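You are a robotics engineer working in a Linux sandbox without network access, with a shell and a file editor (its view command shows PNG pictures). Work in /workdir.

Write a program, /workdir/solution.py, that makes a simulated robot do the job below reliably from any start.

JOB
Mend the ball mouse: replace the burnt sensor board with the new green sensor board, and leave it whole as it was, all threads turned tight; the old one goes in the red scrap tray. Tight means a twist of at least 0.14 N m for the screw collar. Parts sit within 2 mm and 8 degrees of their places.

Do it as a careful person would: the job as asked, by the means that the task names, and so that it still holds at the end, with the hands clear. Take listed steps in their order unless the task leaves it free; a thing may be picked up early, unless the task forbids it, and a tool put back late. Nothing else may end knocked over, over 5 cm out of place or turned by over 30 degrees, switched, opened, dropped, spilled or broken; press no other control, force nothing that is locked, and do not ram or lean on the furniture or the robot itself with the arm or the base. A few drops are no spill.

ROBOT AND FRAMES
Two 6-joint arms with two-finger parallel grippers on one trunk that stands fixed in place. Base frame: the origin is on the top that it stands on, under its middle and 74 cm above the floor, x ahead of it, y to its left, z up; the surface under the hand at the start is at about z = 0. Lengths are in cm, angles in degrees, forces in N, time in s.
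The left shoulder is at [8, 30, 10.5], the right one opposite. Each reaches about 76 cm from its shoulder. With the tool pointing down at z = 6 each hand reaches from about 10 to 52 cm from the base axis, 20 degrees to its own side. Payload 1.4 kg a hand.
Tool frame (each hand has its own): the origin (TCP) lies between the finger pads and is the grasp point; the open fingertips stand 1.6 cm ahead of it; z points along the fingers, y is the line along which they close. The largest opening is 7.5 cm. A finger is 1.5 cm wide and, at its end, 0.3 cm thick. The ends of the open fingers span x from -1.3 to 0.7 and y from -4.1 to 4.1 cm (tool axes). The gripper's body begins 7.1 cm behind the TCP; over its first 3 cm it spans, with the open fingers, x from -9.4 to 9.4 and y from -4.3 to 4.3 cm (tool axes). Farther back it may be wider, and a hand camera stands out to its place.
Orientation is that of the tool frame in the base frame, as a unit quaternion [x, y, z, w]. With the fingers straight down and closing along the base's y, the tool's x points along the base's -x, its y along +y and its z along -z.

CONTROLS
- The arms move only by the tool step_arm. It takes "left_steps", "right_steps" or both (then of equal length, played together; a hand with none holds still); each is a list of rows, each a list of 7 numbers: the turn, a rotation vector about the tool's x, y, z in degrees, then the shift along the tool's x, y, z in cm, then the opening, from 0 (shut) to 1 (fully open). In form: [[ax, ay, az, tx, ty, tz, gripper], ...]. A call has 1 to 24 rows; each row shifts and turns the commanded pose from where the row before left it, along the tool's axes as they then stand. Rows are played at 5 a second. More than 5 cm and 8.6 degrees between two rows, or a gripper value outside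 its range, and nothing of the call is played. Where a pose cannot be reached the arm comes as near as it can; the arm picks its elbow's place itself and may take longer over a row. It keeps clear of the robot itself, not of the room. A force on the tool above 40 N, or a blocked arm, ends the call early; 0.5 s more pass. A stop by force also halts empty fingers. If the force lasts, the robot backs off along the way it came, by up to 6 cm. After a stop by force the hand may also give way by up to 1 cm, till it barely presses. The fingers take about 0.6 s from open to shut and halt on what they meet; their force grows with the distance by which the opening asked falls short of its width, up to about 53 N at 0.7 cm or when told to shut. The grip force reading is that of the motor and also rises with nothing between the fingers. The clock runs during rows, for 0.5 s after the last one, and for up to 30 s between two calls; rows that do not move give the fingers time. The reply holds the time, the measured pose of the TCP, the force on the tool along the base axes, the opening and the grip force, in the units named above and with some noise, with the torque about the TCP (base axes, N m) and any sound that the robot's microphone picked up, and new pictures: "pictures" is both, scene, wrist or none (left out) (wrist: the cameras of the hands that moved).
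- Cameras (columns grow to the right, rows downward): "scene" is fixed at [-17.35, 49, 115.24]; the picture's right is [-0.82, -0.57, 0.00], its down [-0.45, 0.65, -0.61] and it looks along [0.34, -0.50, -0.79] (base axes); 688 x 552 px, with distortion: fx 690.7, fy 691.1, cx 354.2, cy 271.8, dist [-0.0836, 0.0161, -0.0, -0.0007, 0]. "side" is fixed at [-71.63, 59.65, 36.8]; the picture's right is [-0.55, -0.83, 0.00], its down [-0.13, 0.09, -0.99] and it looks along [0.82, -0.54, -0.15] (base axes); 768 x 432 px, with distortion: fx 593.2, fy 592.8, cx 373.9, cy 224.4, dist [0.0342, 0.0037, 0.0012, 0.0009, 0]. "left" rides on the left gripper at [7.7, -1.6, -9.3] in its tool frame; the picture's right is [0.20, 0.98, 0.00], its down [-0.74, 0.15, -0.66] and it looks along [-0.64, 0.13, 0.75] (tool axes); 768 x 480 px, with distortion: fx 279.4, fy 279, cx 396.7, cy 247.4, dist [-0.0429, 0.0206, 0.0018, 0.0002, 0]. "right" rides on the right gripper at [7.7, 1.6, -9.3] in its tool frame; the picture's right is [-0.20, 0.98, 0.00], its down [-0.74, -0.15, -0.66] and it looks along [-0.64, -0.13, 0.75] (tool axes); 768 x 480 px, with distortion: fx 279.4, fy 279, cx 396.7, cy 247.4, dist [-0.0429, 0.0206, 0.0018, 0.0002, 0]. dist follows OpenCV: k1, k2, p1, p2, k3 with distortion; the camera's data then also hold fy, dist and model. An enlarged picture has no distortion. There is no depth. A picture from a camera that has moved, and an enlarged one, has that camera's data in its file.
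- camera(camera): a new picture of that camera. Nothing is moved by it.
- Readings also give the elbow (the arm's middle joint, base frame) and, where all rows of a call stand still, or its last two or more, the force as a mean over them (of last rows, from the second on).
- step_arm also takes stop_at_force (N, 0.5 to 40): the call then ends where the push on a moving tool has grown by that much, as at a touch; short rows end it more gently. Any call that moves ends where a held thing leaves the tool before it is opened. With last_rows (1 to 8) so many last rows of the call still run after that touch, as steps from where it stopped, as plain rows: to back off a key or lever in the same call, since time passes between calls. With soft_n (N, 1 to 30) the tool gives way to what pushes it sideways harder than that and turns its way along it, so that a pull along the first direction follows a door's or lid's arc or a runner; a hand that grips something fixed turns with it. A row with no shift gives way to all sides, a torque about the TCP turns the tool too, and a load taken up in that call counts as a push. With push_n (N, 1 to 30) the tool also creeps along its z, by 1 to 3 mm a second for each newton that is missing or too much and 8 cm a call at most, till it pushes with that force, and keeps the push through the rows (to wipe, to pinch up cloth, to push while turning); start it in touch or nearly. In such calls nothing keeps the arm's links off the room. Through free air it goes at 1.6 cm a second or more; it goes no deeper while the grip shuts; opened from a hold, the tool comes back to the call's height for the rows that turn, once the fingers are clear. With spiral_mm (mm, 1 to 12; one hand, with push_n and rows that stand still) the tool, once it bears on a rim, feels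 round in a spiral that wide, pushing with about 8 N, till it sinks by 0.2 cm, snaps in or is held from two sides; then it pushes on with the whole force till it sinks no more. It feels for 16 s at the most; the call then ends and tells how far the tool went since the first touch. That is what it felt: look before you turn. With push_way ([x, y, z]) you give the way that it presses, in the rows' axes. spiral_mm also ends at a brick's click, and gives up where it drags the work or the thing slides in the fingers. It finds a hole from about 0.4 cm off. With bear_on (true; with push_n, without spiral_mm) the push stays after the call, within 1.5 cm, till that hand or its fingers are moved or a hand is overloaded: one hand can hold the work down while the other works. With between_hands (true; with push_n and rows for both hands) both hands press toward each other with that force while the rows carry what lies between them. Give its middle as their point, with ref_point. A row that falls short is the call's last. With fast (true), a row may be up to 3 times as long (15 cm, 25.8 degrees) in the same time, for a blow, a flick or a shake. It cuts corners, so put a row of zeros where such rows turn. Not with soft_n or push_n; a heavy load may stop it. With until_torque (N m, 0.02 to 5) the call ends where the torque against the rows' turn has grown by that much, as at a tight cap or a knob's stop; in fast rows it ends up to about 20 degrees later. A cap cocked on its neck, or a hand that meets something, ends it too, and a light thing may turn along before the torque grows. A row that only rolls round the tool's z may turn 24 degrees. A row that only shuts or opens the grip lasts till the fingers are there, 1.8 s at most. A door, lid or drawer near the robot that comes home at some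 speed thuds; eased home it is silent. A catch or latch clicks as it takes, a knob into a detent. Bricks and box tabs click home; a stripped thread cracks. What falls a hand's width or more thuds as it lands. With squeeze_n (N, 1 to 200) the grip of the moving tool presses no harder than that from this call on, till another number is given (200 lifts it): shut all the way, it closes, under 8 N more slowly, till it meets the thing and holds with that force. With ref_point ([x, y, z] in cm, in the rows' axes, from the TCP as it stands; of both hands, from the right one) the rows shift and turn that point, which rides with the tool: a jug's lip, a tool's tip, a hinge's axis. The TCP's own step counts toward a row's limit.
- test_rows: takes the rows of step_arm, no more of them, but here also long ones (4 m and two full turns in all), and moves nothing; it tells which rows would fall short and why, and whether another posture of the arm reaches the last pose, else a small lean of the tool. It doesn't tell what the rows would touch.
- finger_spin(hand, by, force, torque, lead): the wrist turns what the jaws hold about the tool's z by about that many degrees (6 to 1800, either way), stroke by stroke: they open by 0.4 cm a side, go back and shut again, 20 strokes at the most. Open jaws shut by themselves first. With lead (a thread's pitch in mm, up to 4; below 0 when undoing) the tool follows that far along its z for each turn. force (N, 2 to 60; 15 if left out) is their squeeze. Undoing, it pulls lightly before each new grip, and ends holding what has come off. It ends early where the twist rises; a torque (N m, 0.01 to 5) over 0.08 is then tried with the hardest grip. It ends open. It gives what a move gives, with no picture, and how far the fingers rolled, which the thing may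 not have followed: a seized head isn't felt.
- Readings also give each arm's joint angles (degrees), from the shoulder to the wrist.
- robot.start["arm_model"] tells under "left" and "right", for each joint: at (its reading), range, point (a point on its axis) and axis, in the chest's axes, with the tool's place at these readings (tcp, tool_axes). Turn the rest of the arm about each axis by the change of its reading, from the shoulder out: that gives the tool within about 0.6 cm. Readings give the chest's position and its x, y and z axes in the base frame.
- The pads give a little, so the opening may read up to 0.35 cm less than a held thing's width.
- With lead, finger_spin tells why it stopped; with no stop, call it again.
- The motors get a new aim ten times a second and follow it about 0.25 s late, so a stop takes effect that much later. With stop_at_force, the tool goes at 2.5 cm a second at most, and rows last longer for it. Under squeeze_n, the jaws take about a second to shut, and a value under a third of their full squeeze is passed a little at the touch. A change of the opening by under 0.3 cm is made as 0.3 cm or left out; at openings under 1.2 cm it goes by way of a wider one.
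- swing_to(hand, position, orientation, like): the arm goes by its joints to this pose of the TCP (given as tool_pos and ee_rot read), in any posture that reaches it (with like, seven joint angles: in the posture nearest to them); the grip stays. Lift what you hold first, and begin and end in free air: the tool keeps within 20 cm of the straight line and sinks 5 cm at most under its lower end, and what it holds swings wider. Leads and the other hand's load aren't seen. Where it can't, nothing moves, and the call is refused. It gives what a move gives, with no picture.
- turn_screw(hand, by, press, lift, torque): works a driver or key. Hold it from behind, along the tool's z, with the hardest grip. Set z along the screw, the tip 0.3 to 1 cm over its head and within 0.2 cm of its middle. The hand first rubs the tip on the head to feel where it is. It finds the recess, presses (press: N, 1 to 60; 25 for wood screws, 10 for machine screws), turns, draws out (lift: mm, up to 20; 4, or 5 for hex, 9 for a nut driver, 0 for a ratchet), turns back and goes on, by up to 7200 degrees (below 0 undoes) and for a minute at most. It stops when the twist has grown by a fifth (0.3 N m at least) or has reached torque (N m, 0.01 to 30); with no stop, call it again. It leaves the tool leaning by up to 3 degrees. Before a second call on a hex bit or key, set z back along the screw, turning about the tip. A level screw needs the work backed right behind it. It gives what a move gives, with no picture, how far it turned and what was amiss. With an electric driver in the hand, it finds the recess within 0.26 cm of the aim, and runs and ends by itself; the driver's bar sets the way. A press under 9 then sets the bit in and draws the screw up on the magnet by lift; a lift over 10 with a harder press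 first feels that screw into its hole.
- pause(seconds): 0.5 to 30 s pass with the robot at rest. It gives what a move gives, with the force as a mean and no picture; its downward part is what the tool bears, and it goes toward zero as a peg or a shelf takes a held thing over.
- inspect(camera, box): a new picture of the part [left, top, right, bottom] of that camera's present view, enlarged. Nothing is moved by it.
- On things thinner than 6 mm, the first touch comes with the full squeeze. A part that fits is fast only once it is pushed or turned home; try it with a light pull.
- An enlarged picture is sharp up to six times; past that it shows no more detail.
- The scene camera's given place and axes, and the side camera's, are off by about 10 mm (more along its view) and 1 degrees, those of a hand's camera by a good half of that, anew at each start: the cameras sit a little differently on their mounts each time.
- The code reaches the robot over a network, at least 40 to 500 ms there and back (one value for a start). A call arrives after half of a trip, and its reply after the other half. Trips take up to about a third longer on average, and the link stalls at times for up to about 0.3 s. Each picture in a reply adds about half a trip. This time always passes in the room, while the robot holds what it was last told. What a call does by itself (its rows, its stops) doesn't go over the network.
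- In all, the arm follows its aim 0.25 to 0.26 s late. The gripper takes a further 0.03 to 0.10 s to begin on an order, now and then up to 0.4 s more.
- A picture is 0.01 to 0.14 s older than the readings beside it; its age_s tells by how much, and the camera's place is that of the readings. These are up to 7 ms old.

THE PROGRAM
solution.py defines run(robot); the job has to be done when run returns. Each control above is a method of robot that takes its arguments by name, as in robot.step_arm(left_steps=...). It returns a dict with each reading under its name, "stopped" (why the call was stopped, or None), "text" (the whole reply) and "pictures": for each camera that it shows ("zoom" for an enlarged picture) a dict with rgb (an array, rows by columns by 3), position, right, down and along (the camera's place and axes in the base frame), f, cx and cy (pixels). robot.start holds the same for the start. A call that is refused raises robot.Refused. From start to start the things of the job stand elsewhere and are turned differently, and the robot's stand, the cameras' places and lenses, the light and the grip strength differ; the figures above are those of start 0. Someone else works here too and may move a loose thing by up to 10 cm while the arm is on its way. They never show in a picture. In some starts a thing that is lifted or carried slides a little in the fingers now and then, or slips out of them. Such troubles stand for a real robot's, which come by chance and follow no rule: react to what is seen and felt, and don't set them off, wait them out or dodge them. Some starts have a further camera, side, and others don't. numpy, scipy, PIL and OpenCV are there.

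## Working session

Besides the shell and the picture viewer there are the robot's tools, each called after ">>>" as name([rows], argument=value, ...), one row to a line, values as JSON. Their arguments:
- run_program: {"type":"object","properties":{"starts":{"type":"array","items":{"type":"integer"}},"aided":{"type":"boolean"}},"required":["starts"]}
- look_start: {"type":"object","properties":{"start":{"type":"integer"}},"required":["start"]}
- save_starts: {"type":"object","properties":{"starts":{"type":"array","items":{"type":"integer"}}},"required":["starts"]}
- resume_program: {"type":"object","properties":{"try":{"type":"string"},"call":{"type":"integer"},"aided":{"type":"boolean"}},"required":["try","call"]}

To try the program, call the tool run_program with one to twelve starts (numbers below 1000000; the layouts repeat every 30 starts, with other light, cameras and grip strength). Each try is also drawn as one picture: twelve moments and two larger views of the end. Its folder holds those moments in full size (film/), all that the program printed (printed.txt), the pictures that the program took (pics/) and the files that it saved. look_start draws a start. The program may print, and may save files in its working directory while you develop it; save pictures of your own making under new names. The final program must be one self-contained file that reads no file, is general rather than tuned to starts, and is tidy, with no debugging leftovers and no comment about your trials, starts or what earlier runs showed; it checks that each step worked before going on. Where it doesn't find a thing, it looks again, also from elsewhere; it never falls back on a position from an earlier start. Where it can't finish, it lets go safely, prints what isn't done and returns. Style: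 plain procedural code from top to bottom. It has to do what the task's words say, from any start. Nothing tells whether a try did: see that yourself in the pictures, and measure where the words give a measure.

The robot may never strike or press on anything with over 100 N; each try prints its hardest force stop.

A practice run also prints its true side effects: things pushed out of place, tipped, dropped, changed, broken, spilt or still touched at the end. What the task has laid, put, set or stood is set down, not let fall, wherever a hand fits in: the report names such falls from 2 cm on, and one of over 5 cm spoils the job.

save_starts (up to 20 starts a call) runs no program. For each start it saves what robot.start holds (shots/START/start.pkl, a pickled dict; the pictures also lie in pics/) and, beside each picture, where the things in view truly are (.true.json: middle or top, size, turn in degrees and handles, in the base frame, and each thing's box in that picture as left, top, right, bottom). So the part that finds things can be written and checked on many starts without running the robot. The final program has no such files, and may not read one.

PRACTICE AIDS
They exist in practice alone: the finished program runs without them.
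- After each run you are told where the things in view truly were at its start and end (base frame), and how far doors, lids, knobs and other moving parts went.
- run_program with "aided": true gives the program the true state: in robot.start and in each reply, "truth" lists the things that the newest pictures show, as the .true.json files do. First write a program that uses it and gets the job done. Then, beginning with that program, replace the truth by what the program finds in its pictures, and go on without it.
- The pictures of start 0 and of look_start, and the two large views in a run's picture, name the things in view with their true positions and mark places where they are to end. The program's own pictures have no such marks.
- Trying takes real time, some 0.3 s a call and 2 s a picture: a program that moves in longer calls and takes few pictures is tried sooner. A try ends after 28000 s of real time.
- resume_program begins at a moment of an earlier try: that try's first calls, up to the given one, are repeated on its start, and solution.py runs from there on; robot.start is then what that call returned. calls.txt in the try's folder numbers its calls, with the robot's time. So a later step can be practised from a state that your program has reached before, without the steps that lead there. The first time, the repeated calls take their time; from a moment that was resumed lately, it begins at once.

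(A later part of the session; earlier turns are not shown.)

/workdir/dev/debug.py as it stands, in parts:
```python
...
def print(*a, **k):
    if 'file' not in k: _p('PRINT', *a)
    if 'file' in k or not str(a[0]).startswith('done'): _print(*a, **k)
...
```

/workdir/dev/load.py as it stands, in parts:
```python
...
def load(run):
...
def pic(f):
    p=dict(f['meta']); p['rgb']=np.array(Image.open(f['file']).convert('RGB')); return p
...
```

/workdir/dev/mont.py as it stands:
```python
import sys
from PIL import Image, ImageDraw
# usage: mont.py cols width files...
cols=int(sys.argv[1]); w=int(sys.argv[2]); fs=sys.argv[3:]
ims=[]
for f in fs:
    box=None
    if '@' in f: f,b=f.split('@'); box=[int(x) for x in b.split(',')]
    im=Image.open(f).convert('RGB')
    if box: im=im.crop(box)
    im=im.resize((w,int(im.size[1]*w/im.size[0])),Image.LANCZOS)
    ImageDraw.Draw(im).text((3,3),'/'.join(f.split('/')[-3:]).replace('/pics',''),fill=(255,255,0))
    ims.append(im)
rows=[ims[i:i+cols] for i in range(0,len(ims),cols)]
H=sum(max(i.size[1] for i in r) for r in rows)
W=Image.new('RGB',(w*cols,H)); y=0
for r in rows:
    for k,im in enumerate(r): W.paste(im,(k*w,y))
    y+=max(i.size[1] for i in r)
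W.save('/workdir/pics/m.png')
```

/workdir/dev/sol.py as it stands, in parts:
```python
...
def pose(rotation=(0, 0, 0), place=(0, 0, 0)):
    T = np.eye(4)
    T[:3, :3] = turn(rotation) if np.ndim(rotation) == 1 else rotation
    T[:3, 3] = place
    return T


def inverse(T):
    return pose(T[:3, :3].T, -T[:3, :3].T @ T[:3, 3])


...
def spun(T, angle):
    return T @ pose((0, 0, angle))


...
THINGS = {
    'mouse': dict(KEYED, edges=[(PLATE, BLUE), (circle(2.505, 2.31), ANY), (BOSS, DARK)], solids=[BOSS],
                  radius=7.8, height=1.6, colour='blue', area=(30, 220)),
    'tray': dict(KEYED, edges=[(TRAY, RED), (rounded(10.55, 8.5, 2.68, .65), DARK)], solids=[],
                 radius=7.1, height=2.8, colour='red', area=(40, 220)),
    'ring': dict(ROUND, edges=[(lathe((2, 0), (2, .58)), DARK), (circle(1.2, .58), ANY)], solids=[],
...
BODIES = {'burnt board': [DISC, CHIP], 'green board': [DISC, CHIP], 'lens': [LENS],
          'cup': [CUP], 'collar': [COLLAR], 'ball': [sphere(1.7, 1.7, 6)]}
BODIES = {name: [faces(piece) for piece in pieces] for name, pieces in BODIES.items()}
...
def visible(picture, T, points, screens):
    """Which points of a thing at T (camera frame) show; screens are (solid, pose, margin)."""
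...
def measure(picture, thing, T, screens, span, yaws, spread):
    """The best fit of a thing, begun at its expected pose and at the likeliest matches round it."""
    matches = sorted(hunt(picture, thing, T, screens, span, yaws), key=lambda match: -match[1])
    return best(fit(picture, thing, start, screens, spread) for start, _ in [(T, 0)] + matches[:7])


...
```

>>> run_program(starts=[45,46,47,48,49,51,52,54,55,56,57,58])

```text
start 45: the program ran to its end; ended at 617 s after 629 calls; force stops 0; side effects: none; picture: runs/021_start45/film.png
truly, at the start (base frame, cm): green sensor board middle [35.5, 19.3, 1.6], turned -91.0 degrees; red ball middle [30.8, 6.0, 6.7], turned -90.0 degrees; screw collar middle [30.8, 6.0, 4.6], turned -90.0 degrees; red scrap tray top [26.5, -15.9, 0.4], turned -79.0 degrees; sensor rest middle [35.5, 19.3, 0.6], turned -91.0 degrees; ball ring middle [28.8, 25.0, 0.3], turned -90.0 degrees; scrap tray middle [26.5, -15.9, 1.4], turned -79.0 degrees; mouse base middle [30.8, 6.0, 1.9], turned -90.0 degrees; leaflet middle [57.1, 7.5, 13.3], turned -97.0 degrees; volume knob middle [33.8, 59.5, 0.8], turned -90.0 degrees; thumb nut middle [40.8, 63.5, 0.6], turned -90.0 degrees
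truly, at the end (base frame, cm): green sensor board middle [30.4, 5.5, 3.7], turned -84.0 degrees; yellow lens middle [30.3, 5.4, 4.0], turned -84.0 degrees; bearing cup middle [30.4, 5.4, 4.2], turned -83.0 degrees; red ball middle [30.4, 5.4, 6.7], turned -114.0 degrees; screw collar middle [30.4, 5.5, 4.6], turned -25.0 degrees; burnt sensor board middle [26.4, -16.0, 0.8], turned -138.0 degrees; red scrap tray top [26.5, -15.9, 0.4], turned -79.0 degrees; ball ring middle [28.9, 24.9, 0.3], turned -90.0 degrees; sensor rest middle [35.5, 19.3, 0.6], turned -91.0 degrees; scrap tray middle [26.5, -15.9, 1.4], turned -79.0 degrees; mouse base middle [30.4, 5.5, 1.9], turned -83.0 degrees; volume knob middle [33.8, 59.5, 0.8], turned -90.0 degrees; black ball seat middle [26.3, -64.0, 1.1], turned -94.0 degrees; screw vial middle [16.8, -64.0, 2.0], turned -84.0 degrees; thumb nut middle [40.8, 63.5, 0.6], turned -90.0 degrees; leaflet middle [57.1, 7.5, 13.3], turned -97.0 degrees
real time 1018 cpu 50

start 46: the program ran to its end; ended at 841 s after 644 calls; force stops 0; side effects: none; picture: runs/021_start46/film.png
truly, at the start (base frame, cm): green sensor board middle [31.8, 31.1, 1.6], turned -80.0 degrees; red ball middle [25.8, 6.0, 6.7], turned -90.0 degrees; screw collar middle [25.8, 6.0, 4.6], turned -90.0 degrees; red scrap tray top [24.4, -19.2, 0.4], turned -121.0 degrees; sensor rest middle [31.8, 31.1, 0.6], turned -80.0 degrees; ball ring middle [23.8, 25.0, 0.3], turned -90.0 degrees; scrap tray middle [24.4, -19.2, 1.4], turned -121.0 degrees; leaflet middle [50.0, 7.7, 13.3], turned -93.0 degrees; mouse base middle [25.8, 6.0, 1.9], turned -90.0 degrees; thumb nut middle [35.8, 63.5, 0.6], turned -90.0 degrees; black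 ball seat middle [21.3, -64.0, 1.1], turned -94.0 degrees
truly, at the end (base frame, cm): green sensor board middle [25.4, 5.6, 3.7], turned -86.0 degrees; yellow lens middle [25.4, 5.6, 4.0], turned -86.0 degrees; red ball middle [25.4, 5.6, 6.7], turned 94.0 degrees; screw collar middle [25.4, 5.6, 4.6], turned 125.0 degrees; burnt sensor board middle [24.6, -19.4, 0.8], turned -61.0 degrees; red scrap tray top [24.4, -19.2, 0.4], turned -121.0 degrees; sensor rest middle [31.8, 31.1, 0.6], turned -80.0 degrees; ball ring middle [23.6, 25.1, 0.3], turned -90.0 degrees; scrap tray middle [24.4, -19.2, 1.4], turned -121.0 degrees; mouse base middle [25.4, 5.6, 1.9], turned -86.0 degrees; black ball seat middle [21.3, -64.0, 1.1], turned -94.0 degrees; leaflet middle [50.0, 7.7, 13.3], turned -93.0 degrees; screw vial middle [11.8, -64.0, 2.0], turned -84.0 degrees
real time 1175 cpu 51

start 47: the program ran to its end; ended at 808 s after 668 calls; force stops 0; side effects: none; picture: runs/021_start47/film.png
truly, at the start (base frame, cm): green sensor board middle [38.3, 23.0, 1.6], turned -100.0 degrees; red ball middle [30.8, 1.0, 6.7], turned -90.0 degrees; screw collar middle [30.8, 1.0, 4.6], turned -90.0 degrees; red scrap tray top [28.3, -23.1, 0.4], turned -72.0 degrees; sensor rest middle [38.3, 23.0, 0.6], turned -100.0 degrees; scrap tray middle [28.3, -23.1, 1.4], turned -72.0 degrees; ball ring middle [28.8, 20.0, 0.3], turned -90.0 degrees; volume knob middle [33.8, 54.5, 0.8], turned -90.0 degrees; leaflet middle [57.6, -4.8, 13.3], turned -98.0 degrees; thumb nut middle [40.8, 58.5, 0.6], turned -90.0 degrees; mouse base middle [30.8, 1.0, 1.9], turned -90.0 degrees
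truly, at the end (base frame, cm): green sensor board middle [30.7, 0.9, 3.7], turned -88.0 degrees; yellow lens middle [30.7, 0.9, 4.0], turned -88.0 degrees; red ball middle [30.7, 0.8, 6.7], turned -91.0 degrees; screw collar middle [30.7, 0.8, 4.6], turned 95.0 degrees; burnt sensor board middle [28.4, -23.3, 0.8], turned -72.0 degrees; red scrap tray top [28.3, -23.1, 0.4], turned -72.0 degrees; scrap tray middle [28.3, -23.1, 1.4], turned -72.0 degrees; ball ring middle [28.9, 20.1, 0.3], turned -90.0 degrees; sensor rest middle [38.3, 23.0, 0.6], turned -100.0 degrees; volume knob middle [33.8, 54.5, 0.8], turned -90.0 degrees; thumb nut middle [40.8, 58.5, 0.6], turned -90.0 degrees; mouse base middle [30.7, 0.8, 1.9], turned -88.0 degrees; black ball seat middle [26.3, -69.0, 1.1], turned -94.0 degrees; screw vial middle [16.8, -69.0, 2.0], turned -84.0 degrees; leaflet middle [57.6, -4.8, 13.3], turned -98.0 degrees
real time 1182 cpu 52

start 48: the program ran to its end; ended at 629 s after 630 calls; force stops 0; side effects: none; picture: runs/021_start48/film.png
truly, at the start (base frame, cm): green sensor board middle [38.4, 4.9, 1.6], turned -61.0 degrees; red ball middle [30.8, -9.0, 6.7], turned -90.0 degrees; screw collar middle [30.8, -9.0, 4.6], turned -90.0 degrees; red scrap tray top [35.1, -37.4, 0.4], turned -64.0 degrees; scrap tray middle [35.1, -37.4, 1.4], turned -64.0 degrees; volume knob middle [33.8, 44.5, 0.8], turned -90.0 degrees; thumb nut middle [40.8, 48.5, 0.6], turned -90.0 degrees; leaflet middle [58.5, -13.6, 13.3], turned -101.0 degrees; ball ring middle [28.8, 10.0, 0.3], turned -90.0 degrees; mouse base middle [30.8, -9.0, 1.9], turned -90.0 degrees; sensor rest middle [38.4, 4.9, 0.6], turned -61.0 degrees; switch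 plate middle [40.3, 68.5, 1.4], turned -90.0 degrees; plate rest middle [40.3, 68.5, 0.6], turned -90.0 degrees
truly, at the end (base frame, cm): green sensor board middle [30.8, -9.0, 3.7], turned -91.0 degrees; red ball middle [30.8, -9.0, 6.7], turned -89.0 degrees; screw collar middle [30.8, -9.0, 4.6], turned -55.0 degrees; burnt sensor board middle [35.2, -37.6, 0.8], turned 86.0 degrees; red scrap tray top [35.1, -37.4, 0.4], turned -64.0 degrees; scrap tray middle [35.1, -37.4, 1.4], turned -64.0 degrees; volume knob middle [33.8, 44.5, 0.8], turned -90.0 degrees; thumb nut middle [40.8, 48.5, 0.6], turned -90.0 degrees; ball ring middle [28.8, 10.0, 0.3], turned -90.0 degrees; mouse base middle [30.8, -9.0, 1.9], turned -90.0 degrees; sensor rest middle [38.4, 4.9, 0.6], turned -61.0 degrees; leaflet middle [58.5, -13.6, 13.3], turned -101.0 degrees; switch plate middle [40.3, 68.5, 1.4], turned -90.0 degrees; plate rest middle [40.3, 68.5, 0.6], turned -90.0 degrees
real time 1026 cpu 53

start 49: the program ran to its end; ended at 596 s after 592 calls; force stops 0; side effects: none; picture: runs/021_start49/film.png
truly, at the start (base frame, cm): green sensor board middle [32.3, 26.4, 1.6], turned -100.0 degrees; red ball middle [25.8, 6.0, 6.7], turned -90.0 degrees; screw collar middle [25.8, 6.0, 4.6], turned -90.0 degrees; red scrap tray top [27.3, -22.3, 0.4], turned -114.0 degrees; sensor rest middle [32.3, 26.4, 0.6], turned -100.0 degrees; scrap tray middle [27.3, -22.3, 1.4], turned -114.0 degrees; ball ring middle [23.8, 25.0, 0.3], turned -90.0 degrees; leaflet middle [52.1, 11.8, 13.3], turned -87.0 degrees; mouse base middle [25.8, 6.0, 1.9], turned -90.0 degrees; volume knob middle [28.8, 59.5, 0.8], turned -90.0 degrees; thumb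 nut middle [35.8, 63.5, 0.6], turned -90.0 degrees; black ball seat middle [21.3, -64.0, 1.1], turned -94.0 degrees
truly, at the end (base frame, cm): green sensor board middle [25.8, 6.0, 3.7], turned -90.0 degrees; yellow lens middle [25.8, 6.1, 4.0], turned -89.0 degrees; red ball middle [25.8, 6.1, 6.7], turned -151.0 degrees; screw collar middle [25.8, 6.0, 4.6], turned -83.0 degrees; burnt sensor board middle [27.4, -22.3, 0.8], turned 96.0 degrees; red scrap tray top [27.3, -22.3, 0.4], turned -114.0 degrees; ball ring middle [23.8, 25.0, 0.3], turned -90.0 degrees; sensor rest middle [32.3, 26.4, 0.6], turned -100.0 degrees; scrap tray middle [27.3, -22.3, 1.4], turned -114.0 degrees; mouse base middle [25.8, 6.0, 1.9], turned -90.0 degrees; volume knob middle [28.8, 59.5, 0.8], turned -90.0 degrees; leaflet middle [52.1, 11.8, 13.3], turned -87.0 degrees; black ball seat middle [21.3, -64.0, 1.1], turned -94.0 degrees; thumb nut middle [35.8, 63.5, 0.6], turned -90.0 degrees; screw vial middle [11.8, -64.0, 2.0], turned -84.0 degrees
real time 1023 cpu 51

start 51: the program ran to its end; ended at 721 s after 678 calls; force stops 0; side effects: none; picture: runs/021_start51/film.png
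truly, at the start (base frame, cm): green sensor board middle [35.9, 22.3, 1.6], turned -109.0 degrees; red ball middle [30.8, 1.0, 6.7], turned -90.0 degrees; screw collar middle [30.8, 1.0, 4.6], turned -90.0 degrees; red scrap tray top [38.8, -17.6, 0.4], turned -72.0 degrees; sensor rest middle [35.9, 22.3, 0.6], turned -109.0 degrees; scrap tray middle [38.8, -17.6, 1.4], turned -72.0 degrees; ball ring middle [28.8, 20.0, 0.3], turned -90.0 degrees; volume knob middle [33.8, 54.5, 0.8], turned -90.0 degrees; leaflet middle [58.1, 7.7, 13.3], turned -96.0 degrees; thumb nut middle [40.8, 58.5, 0.6], turned -90.0 degrees; mouse base middle [30.8, 1.0, 1.9], turned -90.0 degrees; black ball seat middle [26.3, -69.0, 1.1], turned -94.0 degrees
truly, at the end (base frame, cm): green sensor board middle [30.8, 1.0, 3.7], turned -90.0 degrees; yellow lens middle [30.8, 1.0, 4.0], turned -90.0 degrees; bearing cup middle [30.7, 1.1, 4.2], turned -92.0 degrees; red ball middle [30.7, 1.1, 6.7], turned -89.0 degrees; screw collar middle [30.7, 1.0, 4.6], turned -49.0 degrees; burnt sensor board middle [38.9, -17.9, 0.8], turned -71.0 degrees; red scrap tray top [38.8, -17.6, 0.4], turned -72.0 degrees; ball ring middle [28.7, 20.1, 0.3], turned -90.0 degrees; sensor rest middle [35.9, 22.3, 0.6], turned -109.0 degrees; scrap tray middle [38.8, -17.6, 1.4], turned -72.0 degrees; volume knob middle [33.8, 54.5, 0.8], turned -90.0 degrees; thumb nut middle [40.8, 58.5, 0.6], turned -90.0 degrees; mouse base middle [30.7, 1.0, 1.9], turned -90.0 degrees; black ball seat middle [26.3, -69.0, 1.1], turned -94.0 degrees; leaflet middle [58.1, 7.7, 13.3], turned -96.0 degrees
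real time 1079 cpu 52

start 52: the program ran to its end; ended at 630 s after 633 calls; force stops 0; side effects: none; picture: runs/021_start52/film.png
truly, at the start (base frame, cm): green sensor board middle [33.8, 6.6, 1.6], turned -73.0 degrees; red ball middle [25.8, -9.0, 6.7], turned -90.0 degrees; screw collar middle [25.8, -9.0, 4.6], turned -90.0 degrees; red scrap tray top [29.2, -27.1, 0.4], turned -114.0 degrees; scrap tray middle [29.2, -27.1, 1.4], turned -114.0 degrees; volume knob middle [28.8, 44.5, 0.8], turned -90.0 degrees; leaflet middle [51.6, -5.0, 13.3], turned -98.0 degrees; mouse base middle [25.8, -9.0, 1.9], turned -90.0 degrees; thumb nut middle [35.8, 48.5, 0.6], turned -90.0 degrees; sensor rest middle [33.8, 6.6, 0.6], turned -73.0 degrees; ball ring middle [23.8, 10.0, 0.3], turned -90.0 degrees; switch plate middle [35.3, 68.5, 1.4], turned -90.0 degrees; plate rest middle [35.3, 68.5, 0.6], turned -90.0 degrees
truly, at the end (base frame, cm): green sensor board middle [26.2, -9.3, 3.7], turned -84.0 degrees; bearing cup middle [26.3, -9.3, 4.2], turned 63.0 degrees; red ball middle [26.3, -9.3, 6.7], turned 64.0 degrees; screw collar middle [26.3, -9.3, 4.6], turned -26.0 degrees; burnt sensor board middle [29.1, -27.1, 0.8], turned -85.0 degrees; red scrap tray top [29.2, -27.1, 0.4], turned -114.0 degrees; scrap tray middle [29.2, -27.1, 1.4], turned -114.0 degrees; volume knob middle [28.8, 44.5, 0.8], turned -90.0 degrees; thumb nut middle [35.8, 48.5, 0.6], turned -90.0 degrees; mouse base middle [26.3, -9.3, 1.9], turned -84.0 degrees; ball ring middle [23.8, 10.0, 0.3], turned -90.0 degrees; sensor rest middle [33.8, 6.6, 0.6], turned -73.0 degrees; leaflet middle [51.6, -5.0, 13.3], turned -98.0 degrees; switch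 plate middle [35.3, 68.5, 1.4], turned -90.0 degrees; plate rest middle [35.3, 68.5, 0.6], turned -90.0 degrees
real time 1045 cpu 51

start 54: the program ran to its end; ended at 677 s after 616 calls; force stops 0; side effects: none; picture: runs/021_start54/film.png
truly, at the start (base frame, cm): green sensor board middle [37.3, 13.0, 1.6], turned -115.0 degrees; red ball middle [30.8, 1.0, 6.7], turned -90.0 degrees; screw collar middle [30.8, 1.0, 4.6], turned -90.0 degrees; red scrap tray top [33.1, -22.9, 0.4], turned -89.0 degrees; scrap tray middle [33.1, -22.9, 1.4], turned -89.0 degrees; ball ring middle [28.8, 20.0, 0.3], turned -90.0 degrees; sensor rest middle [37.3, 13.0, 0.6], turned -115.0 degrees; leaflet middle [56.1, 11.8, 13.3], turned -88.0 degrees; volume knob middle [33.8, 54.5, 0.8], turned -90.0 degrees; thumb nut middle [40.8, 58.5, 0.6], turned -90.0 degrees; mouse base middle [30.8, 1.0, 1.9], turned -90.0 degrees; black ball seat middle [26.3, -69.0, 1.1], turned -94.0 degrees
truly, at the end (base frame, cm): green sensor board middle [30.4, 0.6, 3.7], turned -85.0 degrees; yellow lens middle [30.4, 0.6, 4.0], turned -85.0 degrees; bearing cup middle [30.4, 0.6, 4.2], turned -83.0 degrees; red ball middle [30.4, 0.6, 6.7], turned 68.0 degrees; screw collar middle [30.4, 0.6, 4.6], turned -57.0 degrees; burnt sensor board middle [33.2, -23.2, 0.8], turned -59.0 degrees; red scrap tray top [33.1, -22.9, 0.4], turned -89.0 degrees; scrap tray middle [33.1, -22.9, 1.4], turned -89.0 degrees; ball ring middle [28.9, 20.0, 0.3], turned -90.0 degrees; volume knob middle [33.8, 54.5, 0.8], turned -90.0 degrees; sensor rest middle [37.3, 13.0, 0.6], turned -115.0 degrees; thumb nut middle [40.8, 58.5, 0.6], turned -90.0 degrees; mouse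 base middle [30.4, 0.6, 1.9], turned -85.0 degrees; leaflet middle [56.1, 11.8, 13.3], turned -88.0 degrees; black ball seat middle [26.3, -69.0, 1.1], turned -94.0 degrees; screw vial middle [16.8, -69.0, 2.0], turned -84.0 degrees
real time 1092 cpu 52

start 55: the program ran to its end; ended at 846 s after 630 calls; force stops 0; side effects: none; picture: runs/021_start55/film.png
truly, at the start (base frame, cm): green sensor board middle [36.3, 14.8, 1.6], turned -68.0 degrees; red ball middle [30.8, 1.0, 6.7], turned -90.0 degrees; screw collar middle [30.8, 1.0, 4.6], turned -90.0 degrees; red scrap tray top [33.0, -13.1, 0.4], turned -94.0 degrees; ball ring middle [28.8, 20.0, 0.3], turned -90.0 degrees; sensor rest middle [36.3, 14.8, 0.6], turned -68.0 degrees; scrap tray middle [33.0, -13.1, 1.4], turned -94.0 degrees; volume knob middle [33.8, 54.5, 0.8], turned -90.0 degrees; thumb nut middle [40.8, 58.5, 0.6], turned -90.0 degrees; mouse base middle [30.8, 1.0, 1.9], turned -90.0 degrees; leaflet middle [58.5, -2.1, 13.3], turned -79.0 degrees; black ball seat middle [26.3, -69.0, 1.1], turned -94.0 degrees
truly, at the end (base frame, cm): green sensor board middle [30.7, 0.9, 3.7], turned -89.0 degrees; bearing cup middle [30.7, 0.9, 4.2], turned 156.0 degrees; red ball middle [30.7, 0.9, 6.7], turned 156.0 degrees; screw collar middle [30.7, 0.9, 4.6], turned 69.0 degrees; burnt sensor board middle [32.7, -13.4, 0.8], turned 116.0 degrees; red scrap tray top [33.0, -13.1, 0.4], turned -94.0 degrees; ball ring middle [28.8, 20.0, 0.3], turned -90.0 degrees; scrap tray middle [33.0, -13.1, 1.4], turned -94.0 degrees; sensor rest middle [36.3, 14.8, 0.6], turned -68.0 degrees; mouse base middle [30.7, 0.9, 1.9], turned -89.0 degrees; black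 ball seat middle [26.3, -69.0, 1.1], turned -94.0 degrees; screw vial middle [16.8, -69.0, 2.0], turned -84.0 degrees; leaflet middle [58.5, -2.1, 13.3], turned -79.0 degrees
real time 1140 cpu 48

start 56: the program ran to its end; ended at 615 s after 635 calls; force stops 0; side effects: none; picture: runs/021_start56/film.png
truly, at the start (base frame, cm): green sensor board middle [38.3, 13.7, 1.6], turned -118.0 degrees; red ball middle [30.8, 1.0, 6.7], turned -90.0 degrees; screw collar middle [30.8, 1.0, 4.6], turned -90.0 degrees; ball ring middle [28.8, 20.0, 0.3], turned -90.0 degrees; sensor rest middle [38.3, 13.7, 0.6], turned -118.0 degrees; scrap tray middle [25.2, -14.9, 1.4], turned -70.0 degrees; volume knob middle [33.8, 54.5, 0.8], turned -90.0 degrees; leaflet middle [57.3, 7.1, 13.3], turned -79.0 degrees; thumb nut middle [40.8, 58.5, 0.6], turned -90.0 degrees; mouse base middle [30.8, 1.0, 1.9], turned -90.0 degrees; black ball seat middle [26.3, -69.0, 1.1], turned -94.0 degrees
truly, at the end (base frame, cm): yellow lens middle [30.5, 0.8, 4.0], turned -84.0 degrees; red ball middle [30.5, 0.7, 6.7], turned -84.0 degrees; screw collar middle [30.5, 0.7, 4.6], turned -56.0 degrees; burnt sensor board middle [25.5, -14.5, 0.8], turned 110.0 degrees; red scrap tray top [25.2, -14.9, 0.4], turned -70.0 degrees; ball ring middle [28.8, 20.0, 0.3], turned -90.0 degrees; scrap tray middle [25.2, -14.9, 1.4], turned -70.0 degrees; sensor rest middle [38.3, 13.7, 0.6], turned -118.0 degrees; volume knob middle [33.8, 54.5, 0.8], turned -90.0 degrees; thumb nut middle [40.8, 58.5, 0.6], turned -90.0 degrees; mouse base middle [30.5, 0.7, 1.9], turned -84.0 degrees; black ball seat middle [26.3, -69.0, 1.1], turned -94.0 degrees; screw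 vial middle [16.8, -69.0, 2.0], turned -84.0 degrees; leaflet middle [57.3, 7.1, 13.3], turned -79.0 degrees
real time 1009 cpu 51

start 57: the program ran to its end; ended at 175 s after 135 calls; force stops 3, the hardest at 45 N; side effects: tb base was pushed out of place; picture: runs/021_start57/film.png
truly, at the start (base frame, cm): green sensor board middle [37.2, 22.6, 1.6], turned -54.0 degrees; red ball middle [30.8, 11.0, 6.7], turned -90.0 degrees; screw collar middle [30.8, 11.0, 4.6], turned -90.0 degrees; red scrap tray top [27.6, -13.2, 0.4], turned -118.0 degrees; sensor rest middle [37.2, 22.6, 0.6], turned -54.0 degrees; ball ring middle [28.8, 30.0, 0.3], turned -90.0 degrees; mouse base middle [30.8, 11.0, 1.9], turned -90.0 degrees; scrap tray middle [27.6, -13.2, 1.4], turned -118.0 degrees; leaflet middle [56.8, 1.2, 13.3], turned -91.0 degrees; black ball seat middle [26.3, -59.0, 1.1], turned -94.0 degrees; thumb nut middle [40.8, 68.5, 0.6], turned -90.0 degrees
truly, at the end (base frame, cm): green sensor board middle [37.2, 22.6, 1.6], turned -54.0 degrees; bearing cup middle [34.7, 47.9, 4.2], turned 127.0 degrees; red ball middle [34.7, 47.9, 6.7], turned 128.0 degrees; screw collar middle [34.6, 47.9, 4.6], turned 179.0 degrees; red scrap tray top [27.6, -13.2, 0.4], turned -118.0 degrees; ball ring middle [31.0, 27.8, 0.3], turned -108.0 degrees; sensor rest middle [37.2, 22.6, 0.6], turned -54.0 degrees; mouse base middle [34.6, 47.9, 1.9], turned 124.0 degrees; scrap tray middle [27.6, -13.2, 1.4], turned -118.0 degrees; black ball seat middle [26.3, -59.0, 1.1], turned -94.0 degrees; screw vial middle [16.8, -59.0, 2.0], turned -84.0 degrees; volume knob middle [33.8, 64.5, 0.8], turned -90.0 degrees; thumb nut middle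 [40.8, 68.5, 0.6], turned -90.0 degrees; leaflet middle [56.8, 1.2, 13.3], turned -91.0 degrees; rubber ring middle [35.8, -74.0, 0.3], turned -90.0 degrees
once more: the place for the collar is taken
once more: the place for the collar is taken
once more: the place for the collar is taken
once more: the place for the collar is taken
once more: the left hand met something
once more: the place for the collar is taken
once more: the place for the collar is taken
once more: the left hand met something
stopped: a step failed again and again; not done: take the collar off, put the ball on its ring, take the cup off, take the lens off, put the burnt board in the tray, fit the green board, fit the lens, fit the cup, put the ball back, screw the collar tight
real time 403 cpu 18

start 58: the program ran to its end; ended at 923 s after 666 calls; force stops 0; side effects: none; picture: runs/021_start58/film.png
truly, at the start (base frame, cm): green sensor board middle [38.6, 19.3, 1.6], turned -110.0 degrees; red ball middle [30.8, 1.0, 6.7], turned -90.0 degrees; screw collar middle [30.8, 1.0, 4.6], turned -90.0 degrees; red scrap tray top [26.5, -21.5, 0.4], turned -114.0 degrees; sensor rest middle [38.6, 19.3, 0.6], turned -110.0 degrees; ball ring middle [28.8, 20.0, 0.3], turned -90.0 degrees; scrap tray middle [26.5, -21.5, 1.4], turned -114.0 degrees; volume knob middle [33.8, 54.5, 0.8], turned -90.0 degrees; leaflet middle [58.9, -6.3, 13.3], turned -82.0 degrees; thumb nut middle [40.8, 58.5, 0.6], turned -90.0 degrees; mouse base middle [30.8, 1.0, 1.9], turned -90.0 degrees; black ball seat middle [26.3, -69.0, 1.1], turned -94.0 degrees
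truly, at the end (base frame, cm): green sensor board middle [30.7, 0.9, 3.7], turned -89.0 degrees; yellow lens middle [30.7, 0.9, 4.0], turned -89.0 degrees; red ball middle [30.7, 1.0, 6.7], turned -58.0 degrees; screw collar middle [30.7, 0.9, 4.6], turned 101.0 degrees; burnt sensor board middle [26.7, -21.6, 0.8], turned -54.0 degrees; red scrap tray top [26.5, -21.5, 0.4], turned -114.0 degrees; scrap tray middle [26.5, -21.5, 1.4], turned -114.0 degrees; ball ring middle [28.9, 20.0, 0.3], turned -90.0 degrees; sensor rest middle [38.6, 19.3, 0.6], turned -110.0 degrees; volume knob middle [33.8, 54.5, 0.8], turned -90.0 degrees; mouse base middle [30.7, 0.9, 1.9], turned -89.0 degrees; black ball seat middle [26.3, -69.0, 1.1], turned -94.0 degrees; screw vial middle [16.8, -69.0, 2.0], turned -84.0 degrees; leaflet middle [58.9, -6.3, 13.3], turned -82.0 degrees
real time 1249 cpu 51
```

```bash
cd /workdir && sed -n 1,200p runs/021_start57/dbg.txt | grep -vE "sweep|TEXT|calibrate" | sed -E 's/stopped in row ([0-9]+) \([a-z]+ hand\): (the [a-z]+ [a-z]+).*measured one/STOP \1 \2/' | cut -c1-140 | sed -n '14,100p'
```

```text
[25 28s] PRINT done: find the parts
[27 35s] travel left [34.48  8.66 13.26] goal [34.47  8.78 13.37]
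[28 35s] sight left mouse 2.5 False q 0.48 
[29 35s] sight left mouse 4.0 True q 0.66 [30.63 12.37 -0.63] yaw 0.3 lean 0.7
[36 44s] sight left mouse 0.6 True q 0.83 [30.72 11.69  0.04] yaw -0.3 lean 0.1
[38 47s] sight left mouse 0.6 True q 0.88 [30.81 11.52  0.2 ] yaw 0.4 lean 0.3
[45 54s] sight left mouse 0.4 True q 0.88 [30.69 11.91 -0.15] yaw 1.1 lean 0.8
[46 54s] sight left collar 0.4 False q 0.15 
[47 54s] sight left collar 1.5 True q 0.84 [ 0.76 -0.65  3.96] yaw 0.0 lean 0.1 in mouse
[47 54s] COLLAR 2.315 yaw -132 mouse yaw 1.1
[48 62s] shut 7.33 28.0 F [  4.8 -12.2  32.9]
[49 62s] STOPPED STOP 2 the force on
[49 63s] rolled STOP 2 the force on to -132.0 [ 0.06  0.11 -0.04] [ 1.4 -0.4  6. ]
[50 63s] sight left mouse 0.4 True q 0.77 [31.   11.5   0.32] yaw 1.0 lean 0.9
[51 63s] sight left collar 0.8 True q 0.82 [ 0.8  -0.68  3.97] yaw 0.0 lean 0.3 in mouse
[54 67s] sight left collar 0.8 True q 0.77 [ 0.7  -0.68  3.88] yaw 0.0 lean 0.6 in mouse
[55 70s] GRASP collar table left tilt 0 yaw -149
[58 75s] travel left [31.52 10.65 14.23] goal [31.56 10.84 14.38]
[59 75s] sight left mouse 2.5 True q 0.76 [30.17 12.69 -0.76] yaw 0.7 lean 1.9
[60 75s] sight left collar 0.4 False q 0.35 
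[63 79s] sight left mouse 0.6 True q 0.76 [30.46 12.2  -0.14] yaw 0.5 lean 2.6
[64 79s] sight left collar 0.4 True q 0.87 [ 1.26 -0.98  4.65] yaw 0.0 lean 2.5 in mouse
[70 87s] sight left mouse 0.4 True q 0.74 [30.39 12.19  0.6 ] yaw -0.0 lean 3.2
[71 87s] sight left collar 0.4 False q 0.31 
[77 93s] sight left mouse 0.4 True q 0.73 [30.42 12.32  0.66] yaw -0.5 lean 5.6
[78 93s] sight left collar 0.4 False q 0.27 
[79 96s] shut 5.75 30.2 F [-3.1  2.8 -0.2]
[80 96s] held collar True q 0.78 [ 0.32 -0.06  3.95] up [1.31 0.78] gap 5.75
[81 96s] sight left mouse 0.4 True q 0.80 [30.63 12.35  1.33] yaw -0.9 lean 9.8
[84 100s] sight left mouse 0.4 False q 0.30 
[85 100s] sight left mouse 0.4 False q 0.29 
[87 103s] sight left mouse 0.4 True q 0.63 [29.57 12.36  1.67] yaw -2.2 lean 9.8
[89 105s] sight left mouse 0.4 True q 0.65 [28.51 12.53  3.75] yaw -3.2 lean 8.7
[91 107s] sight left mouse 0.4 True q 0.61 [27.52 12.48  4.24] yaw -4.2 lean 9.2
[93 109s] held collar True q 0.85 [ 0.16 -0.06  3.96] up [4.51 0.86] gap 5.74
[94 113s] travel left [18.42 -1.02 16.33] goal [16.24 -0.4   6.74]
[95 113s] PRINT once more: the place for the collar is taken
[96 113s] held collar True q 0.84 [ 0.15 -0.06  3.97] up [4.52 0.84] gap 5.74
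[99 122s] travel left [36.17 38.13 15.6 ] goal [36.76 36.4   6.74]
[100 122s] PRINT once more: the place for the collar is taken
[101 122s] held collar True q 0.76 [ 0.16 -0.05  3.97] up [4.44 0.66] gap 5.74
[102 126s] travel left [24.83 40.52  8.55] goal [21.99 41.46  6.75]
[103 126s] PRINT once more: the place for the collar is taken
[104 126s] held collar True q 0.79 [ 0.13 -0.02  3.94] up [5.1  0.06] gap 5.73
[105 130s] travel left [33.5  37.15  8.11] goal [37.22 36.42  6.72]
[106 130s] PRINT once more: the place for the collar is taken
[107 130s] held collar True q 0.80 [-0.19 -0.04  3.87] up [11.13  0.54] gap 5.74
[108 134s] travel left [28.61 38.1   7.07] goal [19.49 44.28  6.63]
[110 134s] held collar False q 0.36 [-0.19 -0.04  3.87] up [11.13  0.54] gap 6.57
[114 141s] STOPPED STOP 1 the force on
[114 142s] PRINT once more: the left hand met something
[115 142s] held collar False q 0.42 [-0.19 -0.04  3.87] up [11.13  0.54] gap 5.73
[116 146s] travel left [31.34 45.82  6.  ] goal [35.56 46.    6.63]
[117 146s] PRINT once more: the place for the collar is taken
[118 146s] held collar False q 0.39 [-0.19 -0.04  3.87] up [11.13  0.54] gap 5.74
[119 151s] travel left [22.95 48.82  6.85] goal [15.   47.56  6.63]
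[120 151s] PRINT once more: the place for the collar is taken
[121 151s] held collar False q 0.41 [-0.19 -0.04  3.87] up [11.13  0.54] gap 5.78
[122 155s] travel left [27.04 47.85  6.37] goal [36.72 49.49  6.63]
[124 155s] held collar False q 0.39 [-0.19 -0.04  3.87] up [11.13  0.54] gap 5.73
[125 155s] STOPPED STOP 3 the force on
[125 159s] PRINT once more: the left hand met something
[125 159s] PRINT stopped: a step failed again and again; not done: take the collar off, put the ball on its ring, take the cup off, take the
[126 159s] held collar False q 0.40 [-0.19 -0.04  3.87] up [11.13  0.54] gap 5.73
[127 162s] travel left [35.45 48.92  5.88] goal [36.72 49.49  6.63]
[132 167s] touched [35.49 48.32  1.99] yaw -89.1 lean 3.4 F [-3.8 -2.   1.4]
[135 174s] errors [ 0.64 -0.78 -2.63  3.4   1.2  -1.2   0.25 -1.33  0.23 -0.78  0.27 -0.09 -0.26 -0.51 27.52 12.48 -4.25] [ 0.24  0.29  0.34
[135 174s] PRINT real time 403 cpu 18
```

View /workdir/runs/021_start57/film.png

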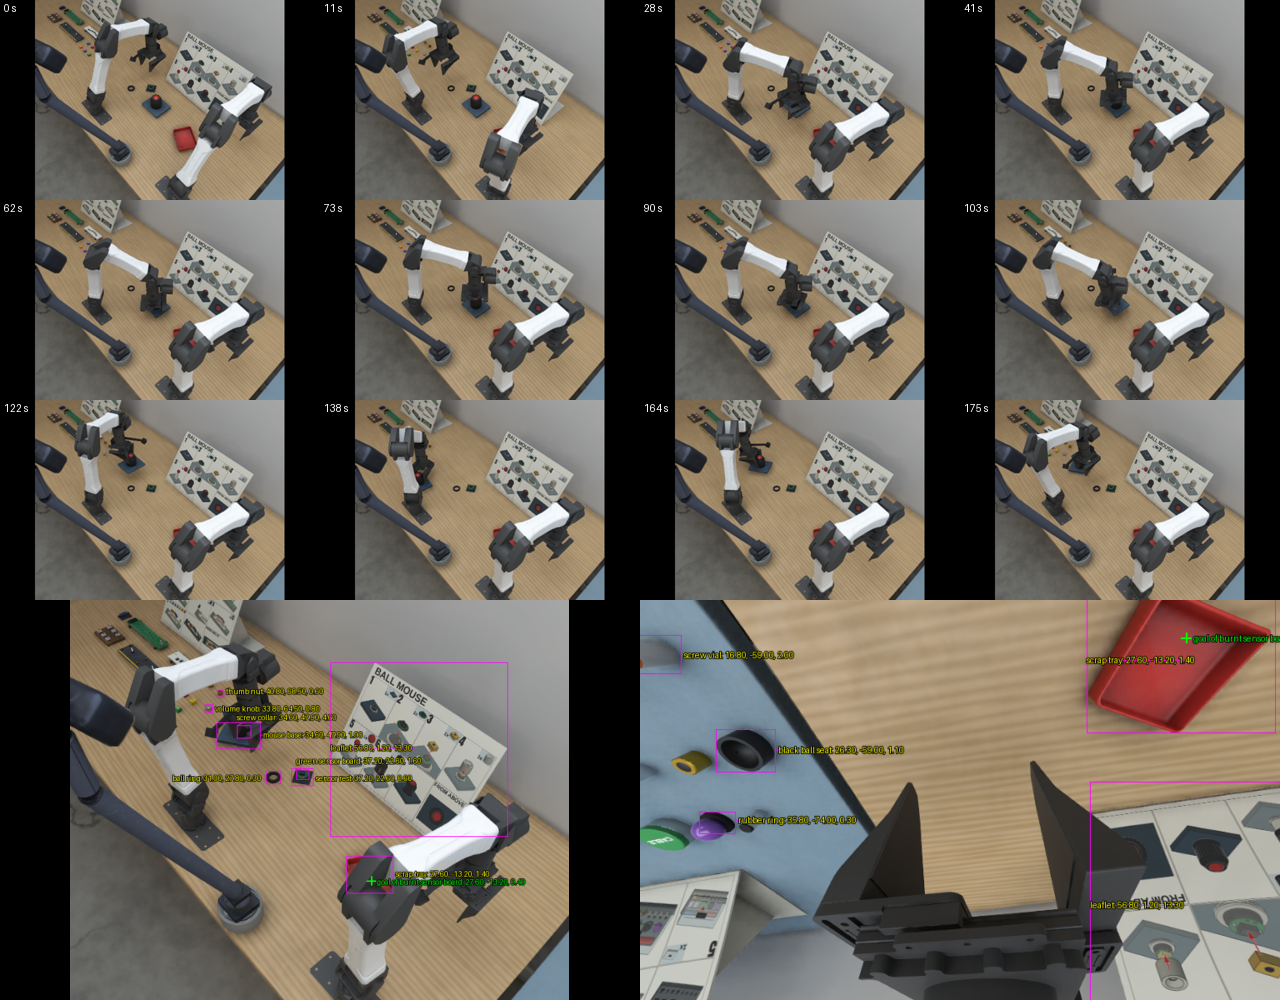

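```bash
cd /workdir && sed -n 1,22p runs/021_start57/dbg.txt | cut -c1-150; ls runs/021_start57/*mouse*.jpg | head -12; python dev/mont.py 4 330 $(ls runs/021_start57/f00[0-3]*mouse*.jpg | head -8)
```

```text
[1 0s] calibrate left q 1.00 [ 8.61 -1.43 -9.46] [ 7.82 -1.63 -9.33]
[3 3s] calibrate right q 1.00 [  8.41   1.79 -10.61] [ 7.71  1.62 -9.37]
[5 8s] travel right [ 20.22 -22.19  16.21] goal [ 20. -22.  16.]
[6 8s] calibrate right q 0.90 [  8.41   1.79 -10.61] [ 7.71  1.62 -9.37]
[8 8s] sight right mouse 2.5 True q 0.74 [34.7  14.9  -0.78] yaw 4.6 lean 4.9
[9 8s] sight right ring 2.5 False q 0.03 
[10 8s] sight right tray 2.5 True q 0.81 [ 26.34 -12.56   0.18] yaw 62.2 lean 1.5
[11 14s] travel right [19.72 -5.34 15.49] goal [20. -5. 16.]
[12 14s] calibrate right q 0.97 [  8.41   1.79 -10.61] [ 7.71  1.62 -9.37]
[14 14s] sight right mouse 3 True q 0.57 [31.54 16.43 -2.76] yaw 1.8 lean 3.8
[15 14s] sight right ring 2.5 True q 1.00 [26.26 30.76  0.11] yaw 0.0 lean 0.7
[16 14s] sight right green board 2.5 True q 0.85 [34.89 23.58  1.27] yaw -53.0 lean 0.8
[18 24s] travel left [20.03 22.06 16.24] goal [20. 22. 16.]
[19 24s] calibrate left q 0.98 [ 8.61 -1.43 -9.46] [ 7.82 -1.63 -9.33]
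[21 24s] sight left mouse 3 True q 0.55 [35.14 12.47  0.05] yaw 0.4 lean 0.2
[22 28s] travel left [19.92  5.46 15.9 ] goal [20.  5. 16.]
[23 28s] calibrate left q 0.76 [ 8.61 -1.43 -9.46] [ 7.82 -1.63 -9.33]
[25 28s] sight left mouse 3 True q 0.78 [34.55  8.84  1.07] yaw -0.3 lean 0.3
[25 28s] errors [ 0.59  0.49 -4.73  1.32  1.57 -1.03  0.86 -1.07 -0.27 -0.04  0.13  0.01 -0.01 -0.51 34.56  8.83 -0.33] [ 0.24  0.29  0.34  5.63  0.72
[25 28s] PRINT done: find the parts
[25 28s] sweep ('left', np.float64(-131.54909554178272), np.float64(58.450904458217266))
[27 35s] travel left [34.48  8.66 13.26] goal [34.47  8.78 13.37]
runs/021_start57/f0008_mouse_71.jpg
runs/021_start57/f0008_mouse_73.jpg
runs/021_start57/f0014_mouse_56.jpg
runs/021_start57/f0021_mouse_54.jpg
runs/021_start57/f0025_mouse_76.jpg
runs/021_start57/f0028_mouse_47.jpg
runs/021_start57/f0029_mouse_65.jpg
runs/021_start57/f0036_mouse_82.jpg
runs/021_start57/f0038_mouse_86.jpg
runs/021_start57/f0045_mouse_86.jpg
runs/021_start57/f0050_mouse_76.jpg
runs/021_start57/f0059_mouse_75.jpg
```

View /workdir/pics/m.png

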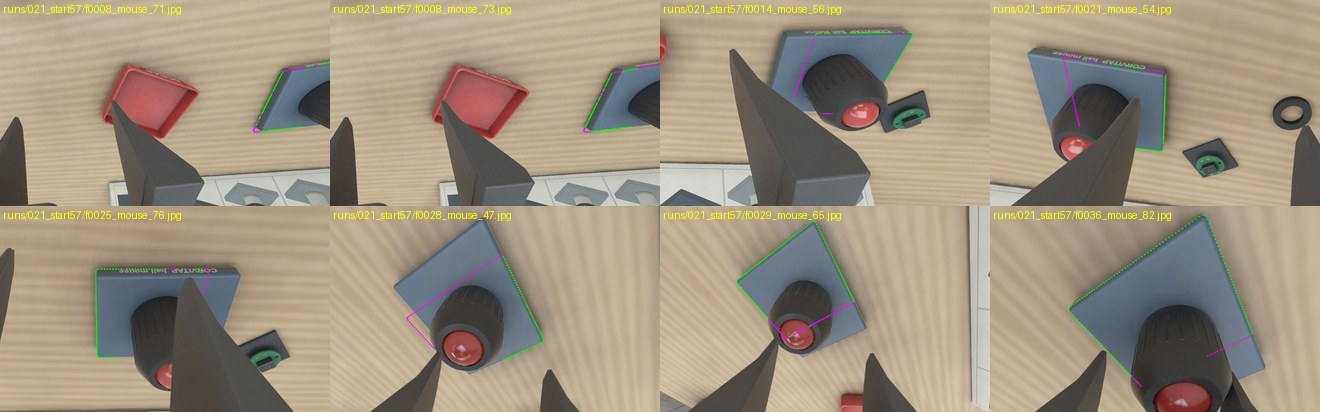

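```bash
cd /workdir && cat > dev/t22.py <<'EOF'
from load import *
import sol as S, glob, os
from multiprocessing import Pool
def job(run):
    rng=np.random.default_rng(0); F=load(run); res=[]; seen=set()
    F=sorted(F,key=lambda f:-f['q'])
    for f in F:
        if f['name'] not in ('mouse','tray','lens','green board','burnt board') or f['q']<.55 or f['n'] in seen: continue
        seen.add(f['n'])
        far=np.linalg.norm(f['T1'][:3,3])>21 or f['n']<27
        if not far and rng.random()<(.93 if f['name']=='mouse' else .7): continue
        p=pic(f); th=dict(S.THINGS[f['name']])
        if f['name']=='mouse':
            pl=f['places']; M=pl.get('mouse')
            st=[(n,S.inverse(M)@pl[n]) for n in S.BODIES if n in pl and np.hypot(*(pl[n]-M)[:2,3])<1] if M is not None else [('collar',S.pose(place=(0,0,1.65)))]
            th['solids']=th['solids']+[(pc,T) for n,T in st for pc in S.BODIES[n]]
        sp=(*th['turns'],1,1,1)
        Tt,qt=S.measure(p,th,S.spun(f['T1'],90),f['screens'],2.5,[-7,0,7],sp)
        inside=S.visible(p,f['T1'],th['edges'][0][0],[]).mean()
        res.append((f['name'],far,f['q'],qt,inside,run,f['n']))
    return res
if __name__=='__main__':
    runs=[os.path.basename(d) for d in sorted(glob.glob('/workdir/runs/021_*')) if '57' not in d]
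    R=sum(Pool(2).map(job,runs),[])
    for n in S.THINGS:
      for far in (True,False):
        a=np.array([r[2:5] for r in R if r[0]==n and r[1]==far])
        if len(a):
            o=np.argsort(a[:,0]-a[:,1])[:4]
            print('%-12s far %d n %3d median q %.2f twin %.2f inside min %s | worst (q,twin,inside)'%(n,far,len(a),np.median(a[:,0]),np.median(a[:,1]),np.sort(a[:,2])[[0,len(a)//10,len(a)//4]]),*a[o])
EOF
cd dev && OMP_NUM_THREADS=1 python t22.py
```

```text
mouse        far 1 n 222 median q 0.98 twin 0.65 inside min [0.5  0.75 0.82] | worst (q,twin,inside) [0.76 0.86 0.75] [0.61 0.68 0.77] [0.88 0.94 0.5 ] [0.78 0.81 1.  ]
mouse        far 0 n 127 median q 0.99 twin 0.55 inside min [0.75 0.75 0.75] | worst (q,twin,inside) [1.   0.9  0.99] [0.99 0.89 0.75] [0.99 0.87 1.  ] [0.98 0.86 1.  ]
tray         far 1 n  11 median q 0.93 twin 0.61 inside min [1. 1. 1.] | worst (q,twin,inside) [0.66 0.52 1.  ] [0.89 0.62 1.  ] [0.89 0.62 1.  ] [0.84 0.55 1.  ]
tray         far 0 n  14 median q 0.91 twin 0.70 inside min [0.98 1.   1.  ] | worst (q,twin,inside) [0.77 0.7  1.  ] [0.81 0.74 1.  ] [0.93 0.74 1.  ] [0.91 0.71 1.  ]
burnt board  far 0 n  36 median q 0.98 twin 0.77 inside min [1. 1. 1.] | worst (q,twin,inside) [0.99 0.82 1.  ] [0.97 0.8  1.  ] [1.   0.82 1.  ] [0.98 0.8  1.  ]
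green board  far 1 n  12 median q 0.85 twin 0.57 inside min [1. 1. 1.] | worst (q,twin,inside) [0.96 0.79 1.  ] [0.84 0.63 1.  ] [0.86 0.62 1.  ] [0.85 0.6  1.  ]
green board  far 0 n  34 median q 0.90 twin 0.61 inside min [1. 1. 1.] | worst (q,twin,inside) [0.9 0.7 1. ] [0.9  0.68 1.  ] [0.93 0.7  1.  ] [0.91 0.67 1.  ]
lens         far 1 n   2 median q 0.96 twin 0.70 inside min [1. 1. 1.] | worst (q,twin,inside) [0.97 0.71 1.  ] [0.94 0.68 1.  ]
lens         far 0 n  79 median q 0.97 twin 0.58 inside min [1. 1. 1.] | worst (q,twin,inside) [0.79 0.68 1.  ] [0.87 0.65 1.  ] [0.74 0.52 1.  ] [0.83 0.6  1.  ]
```

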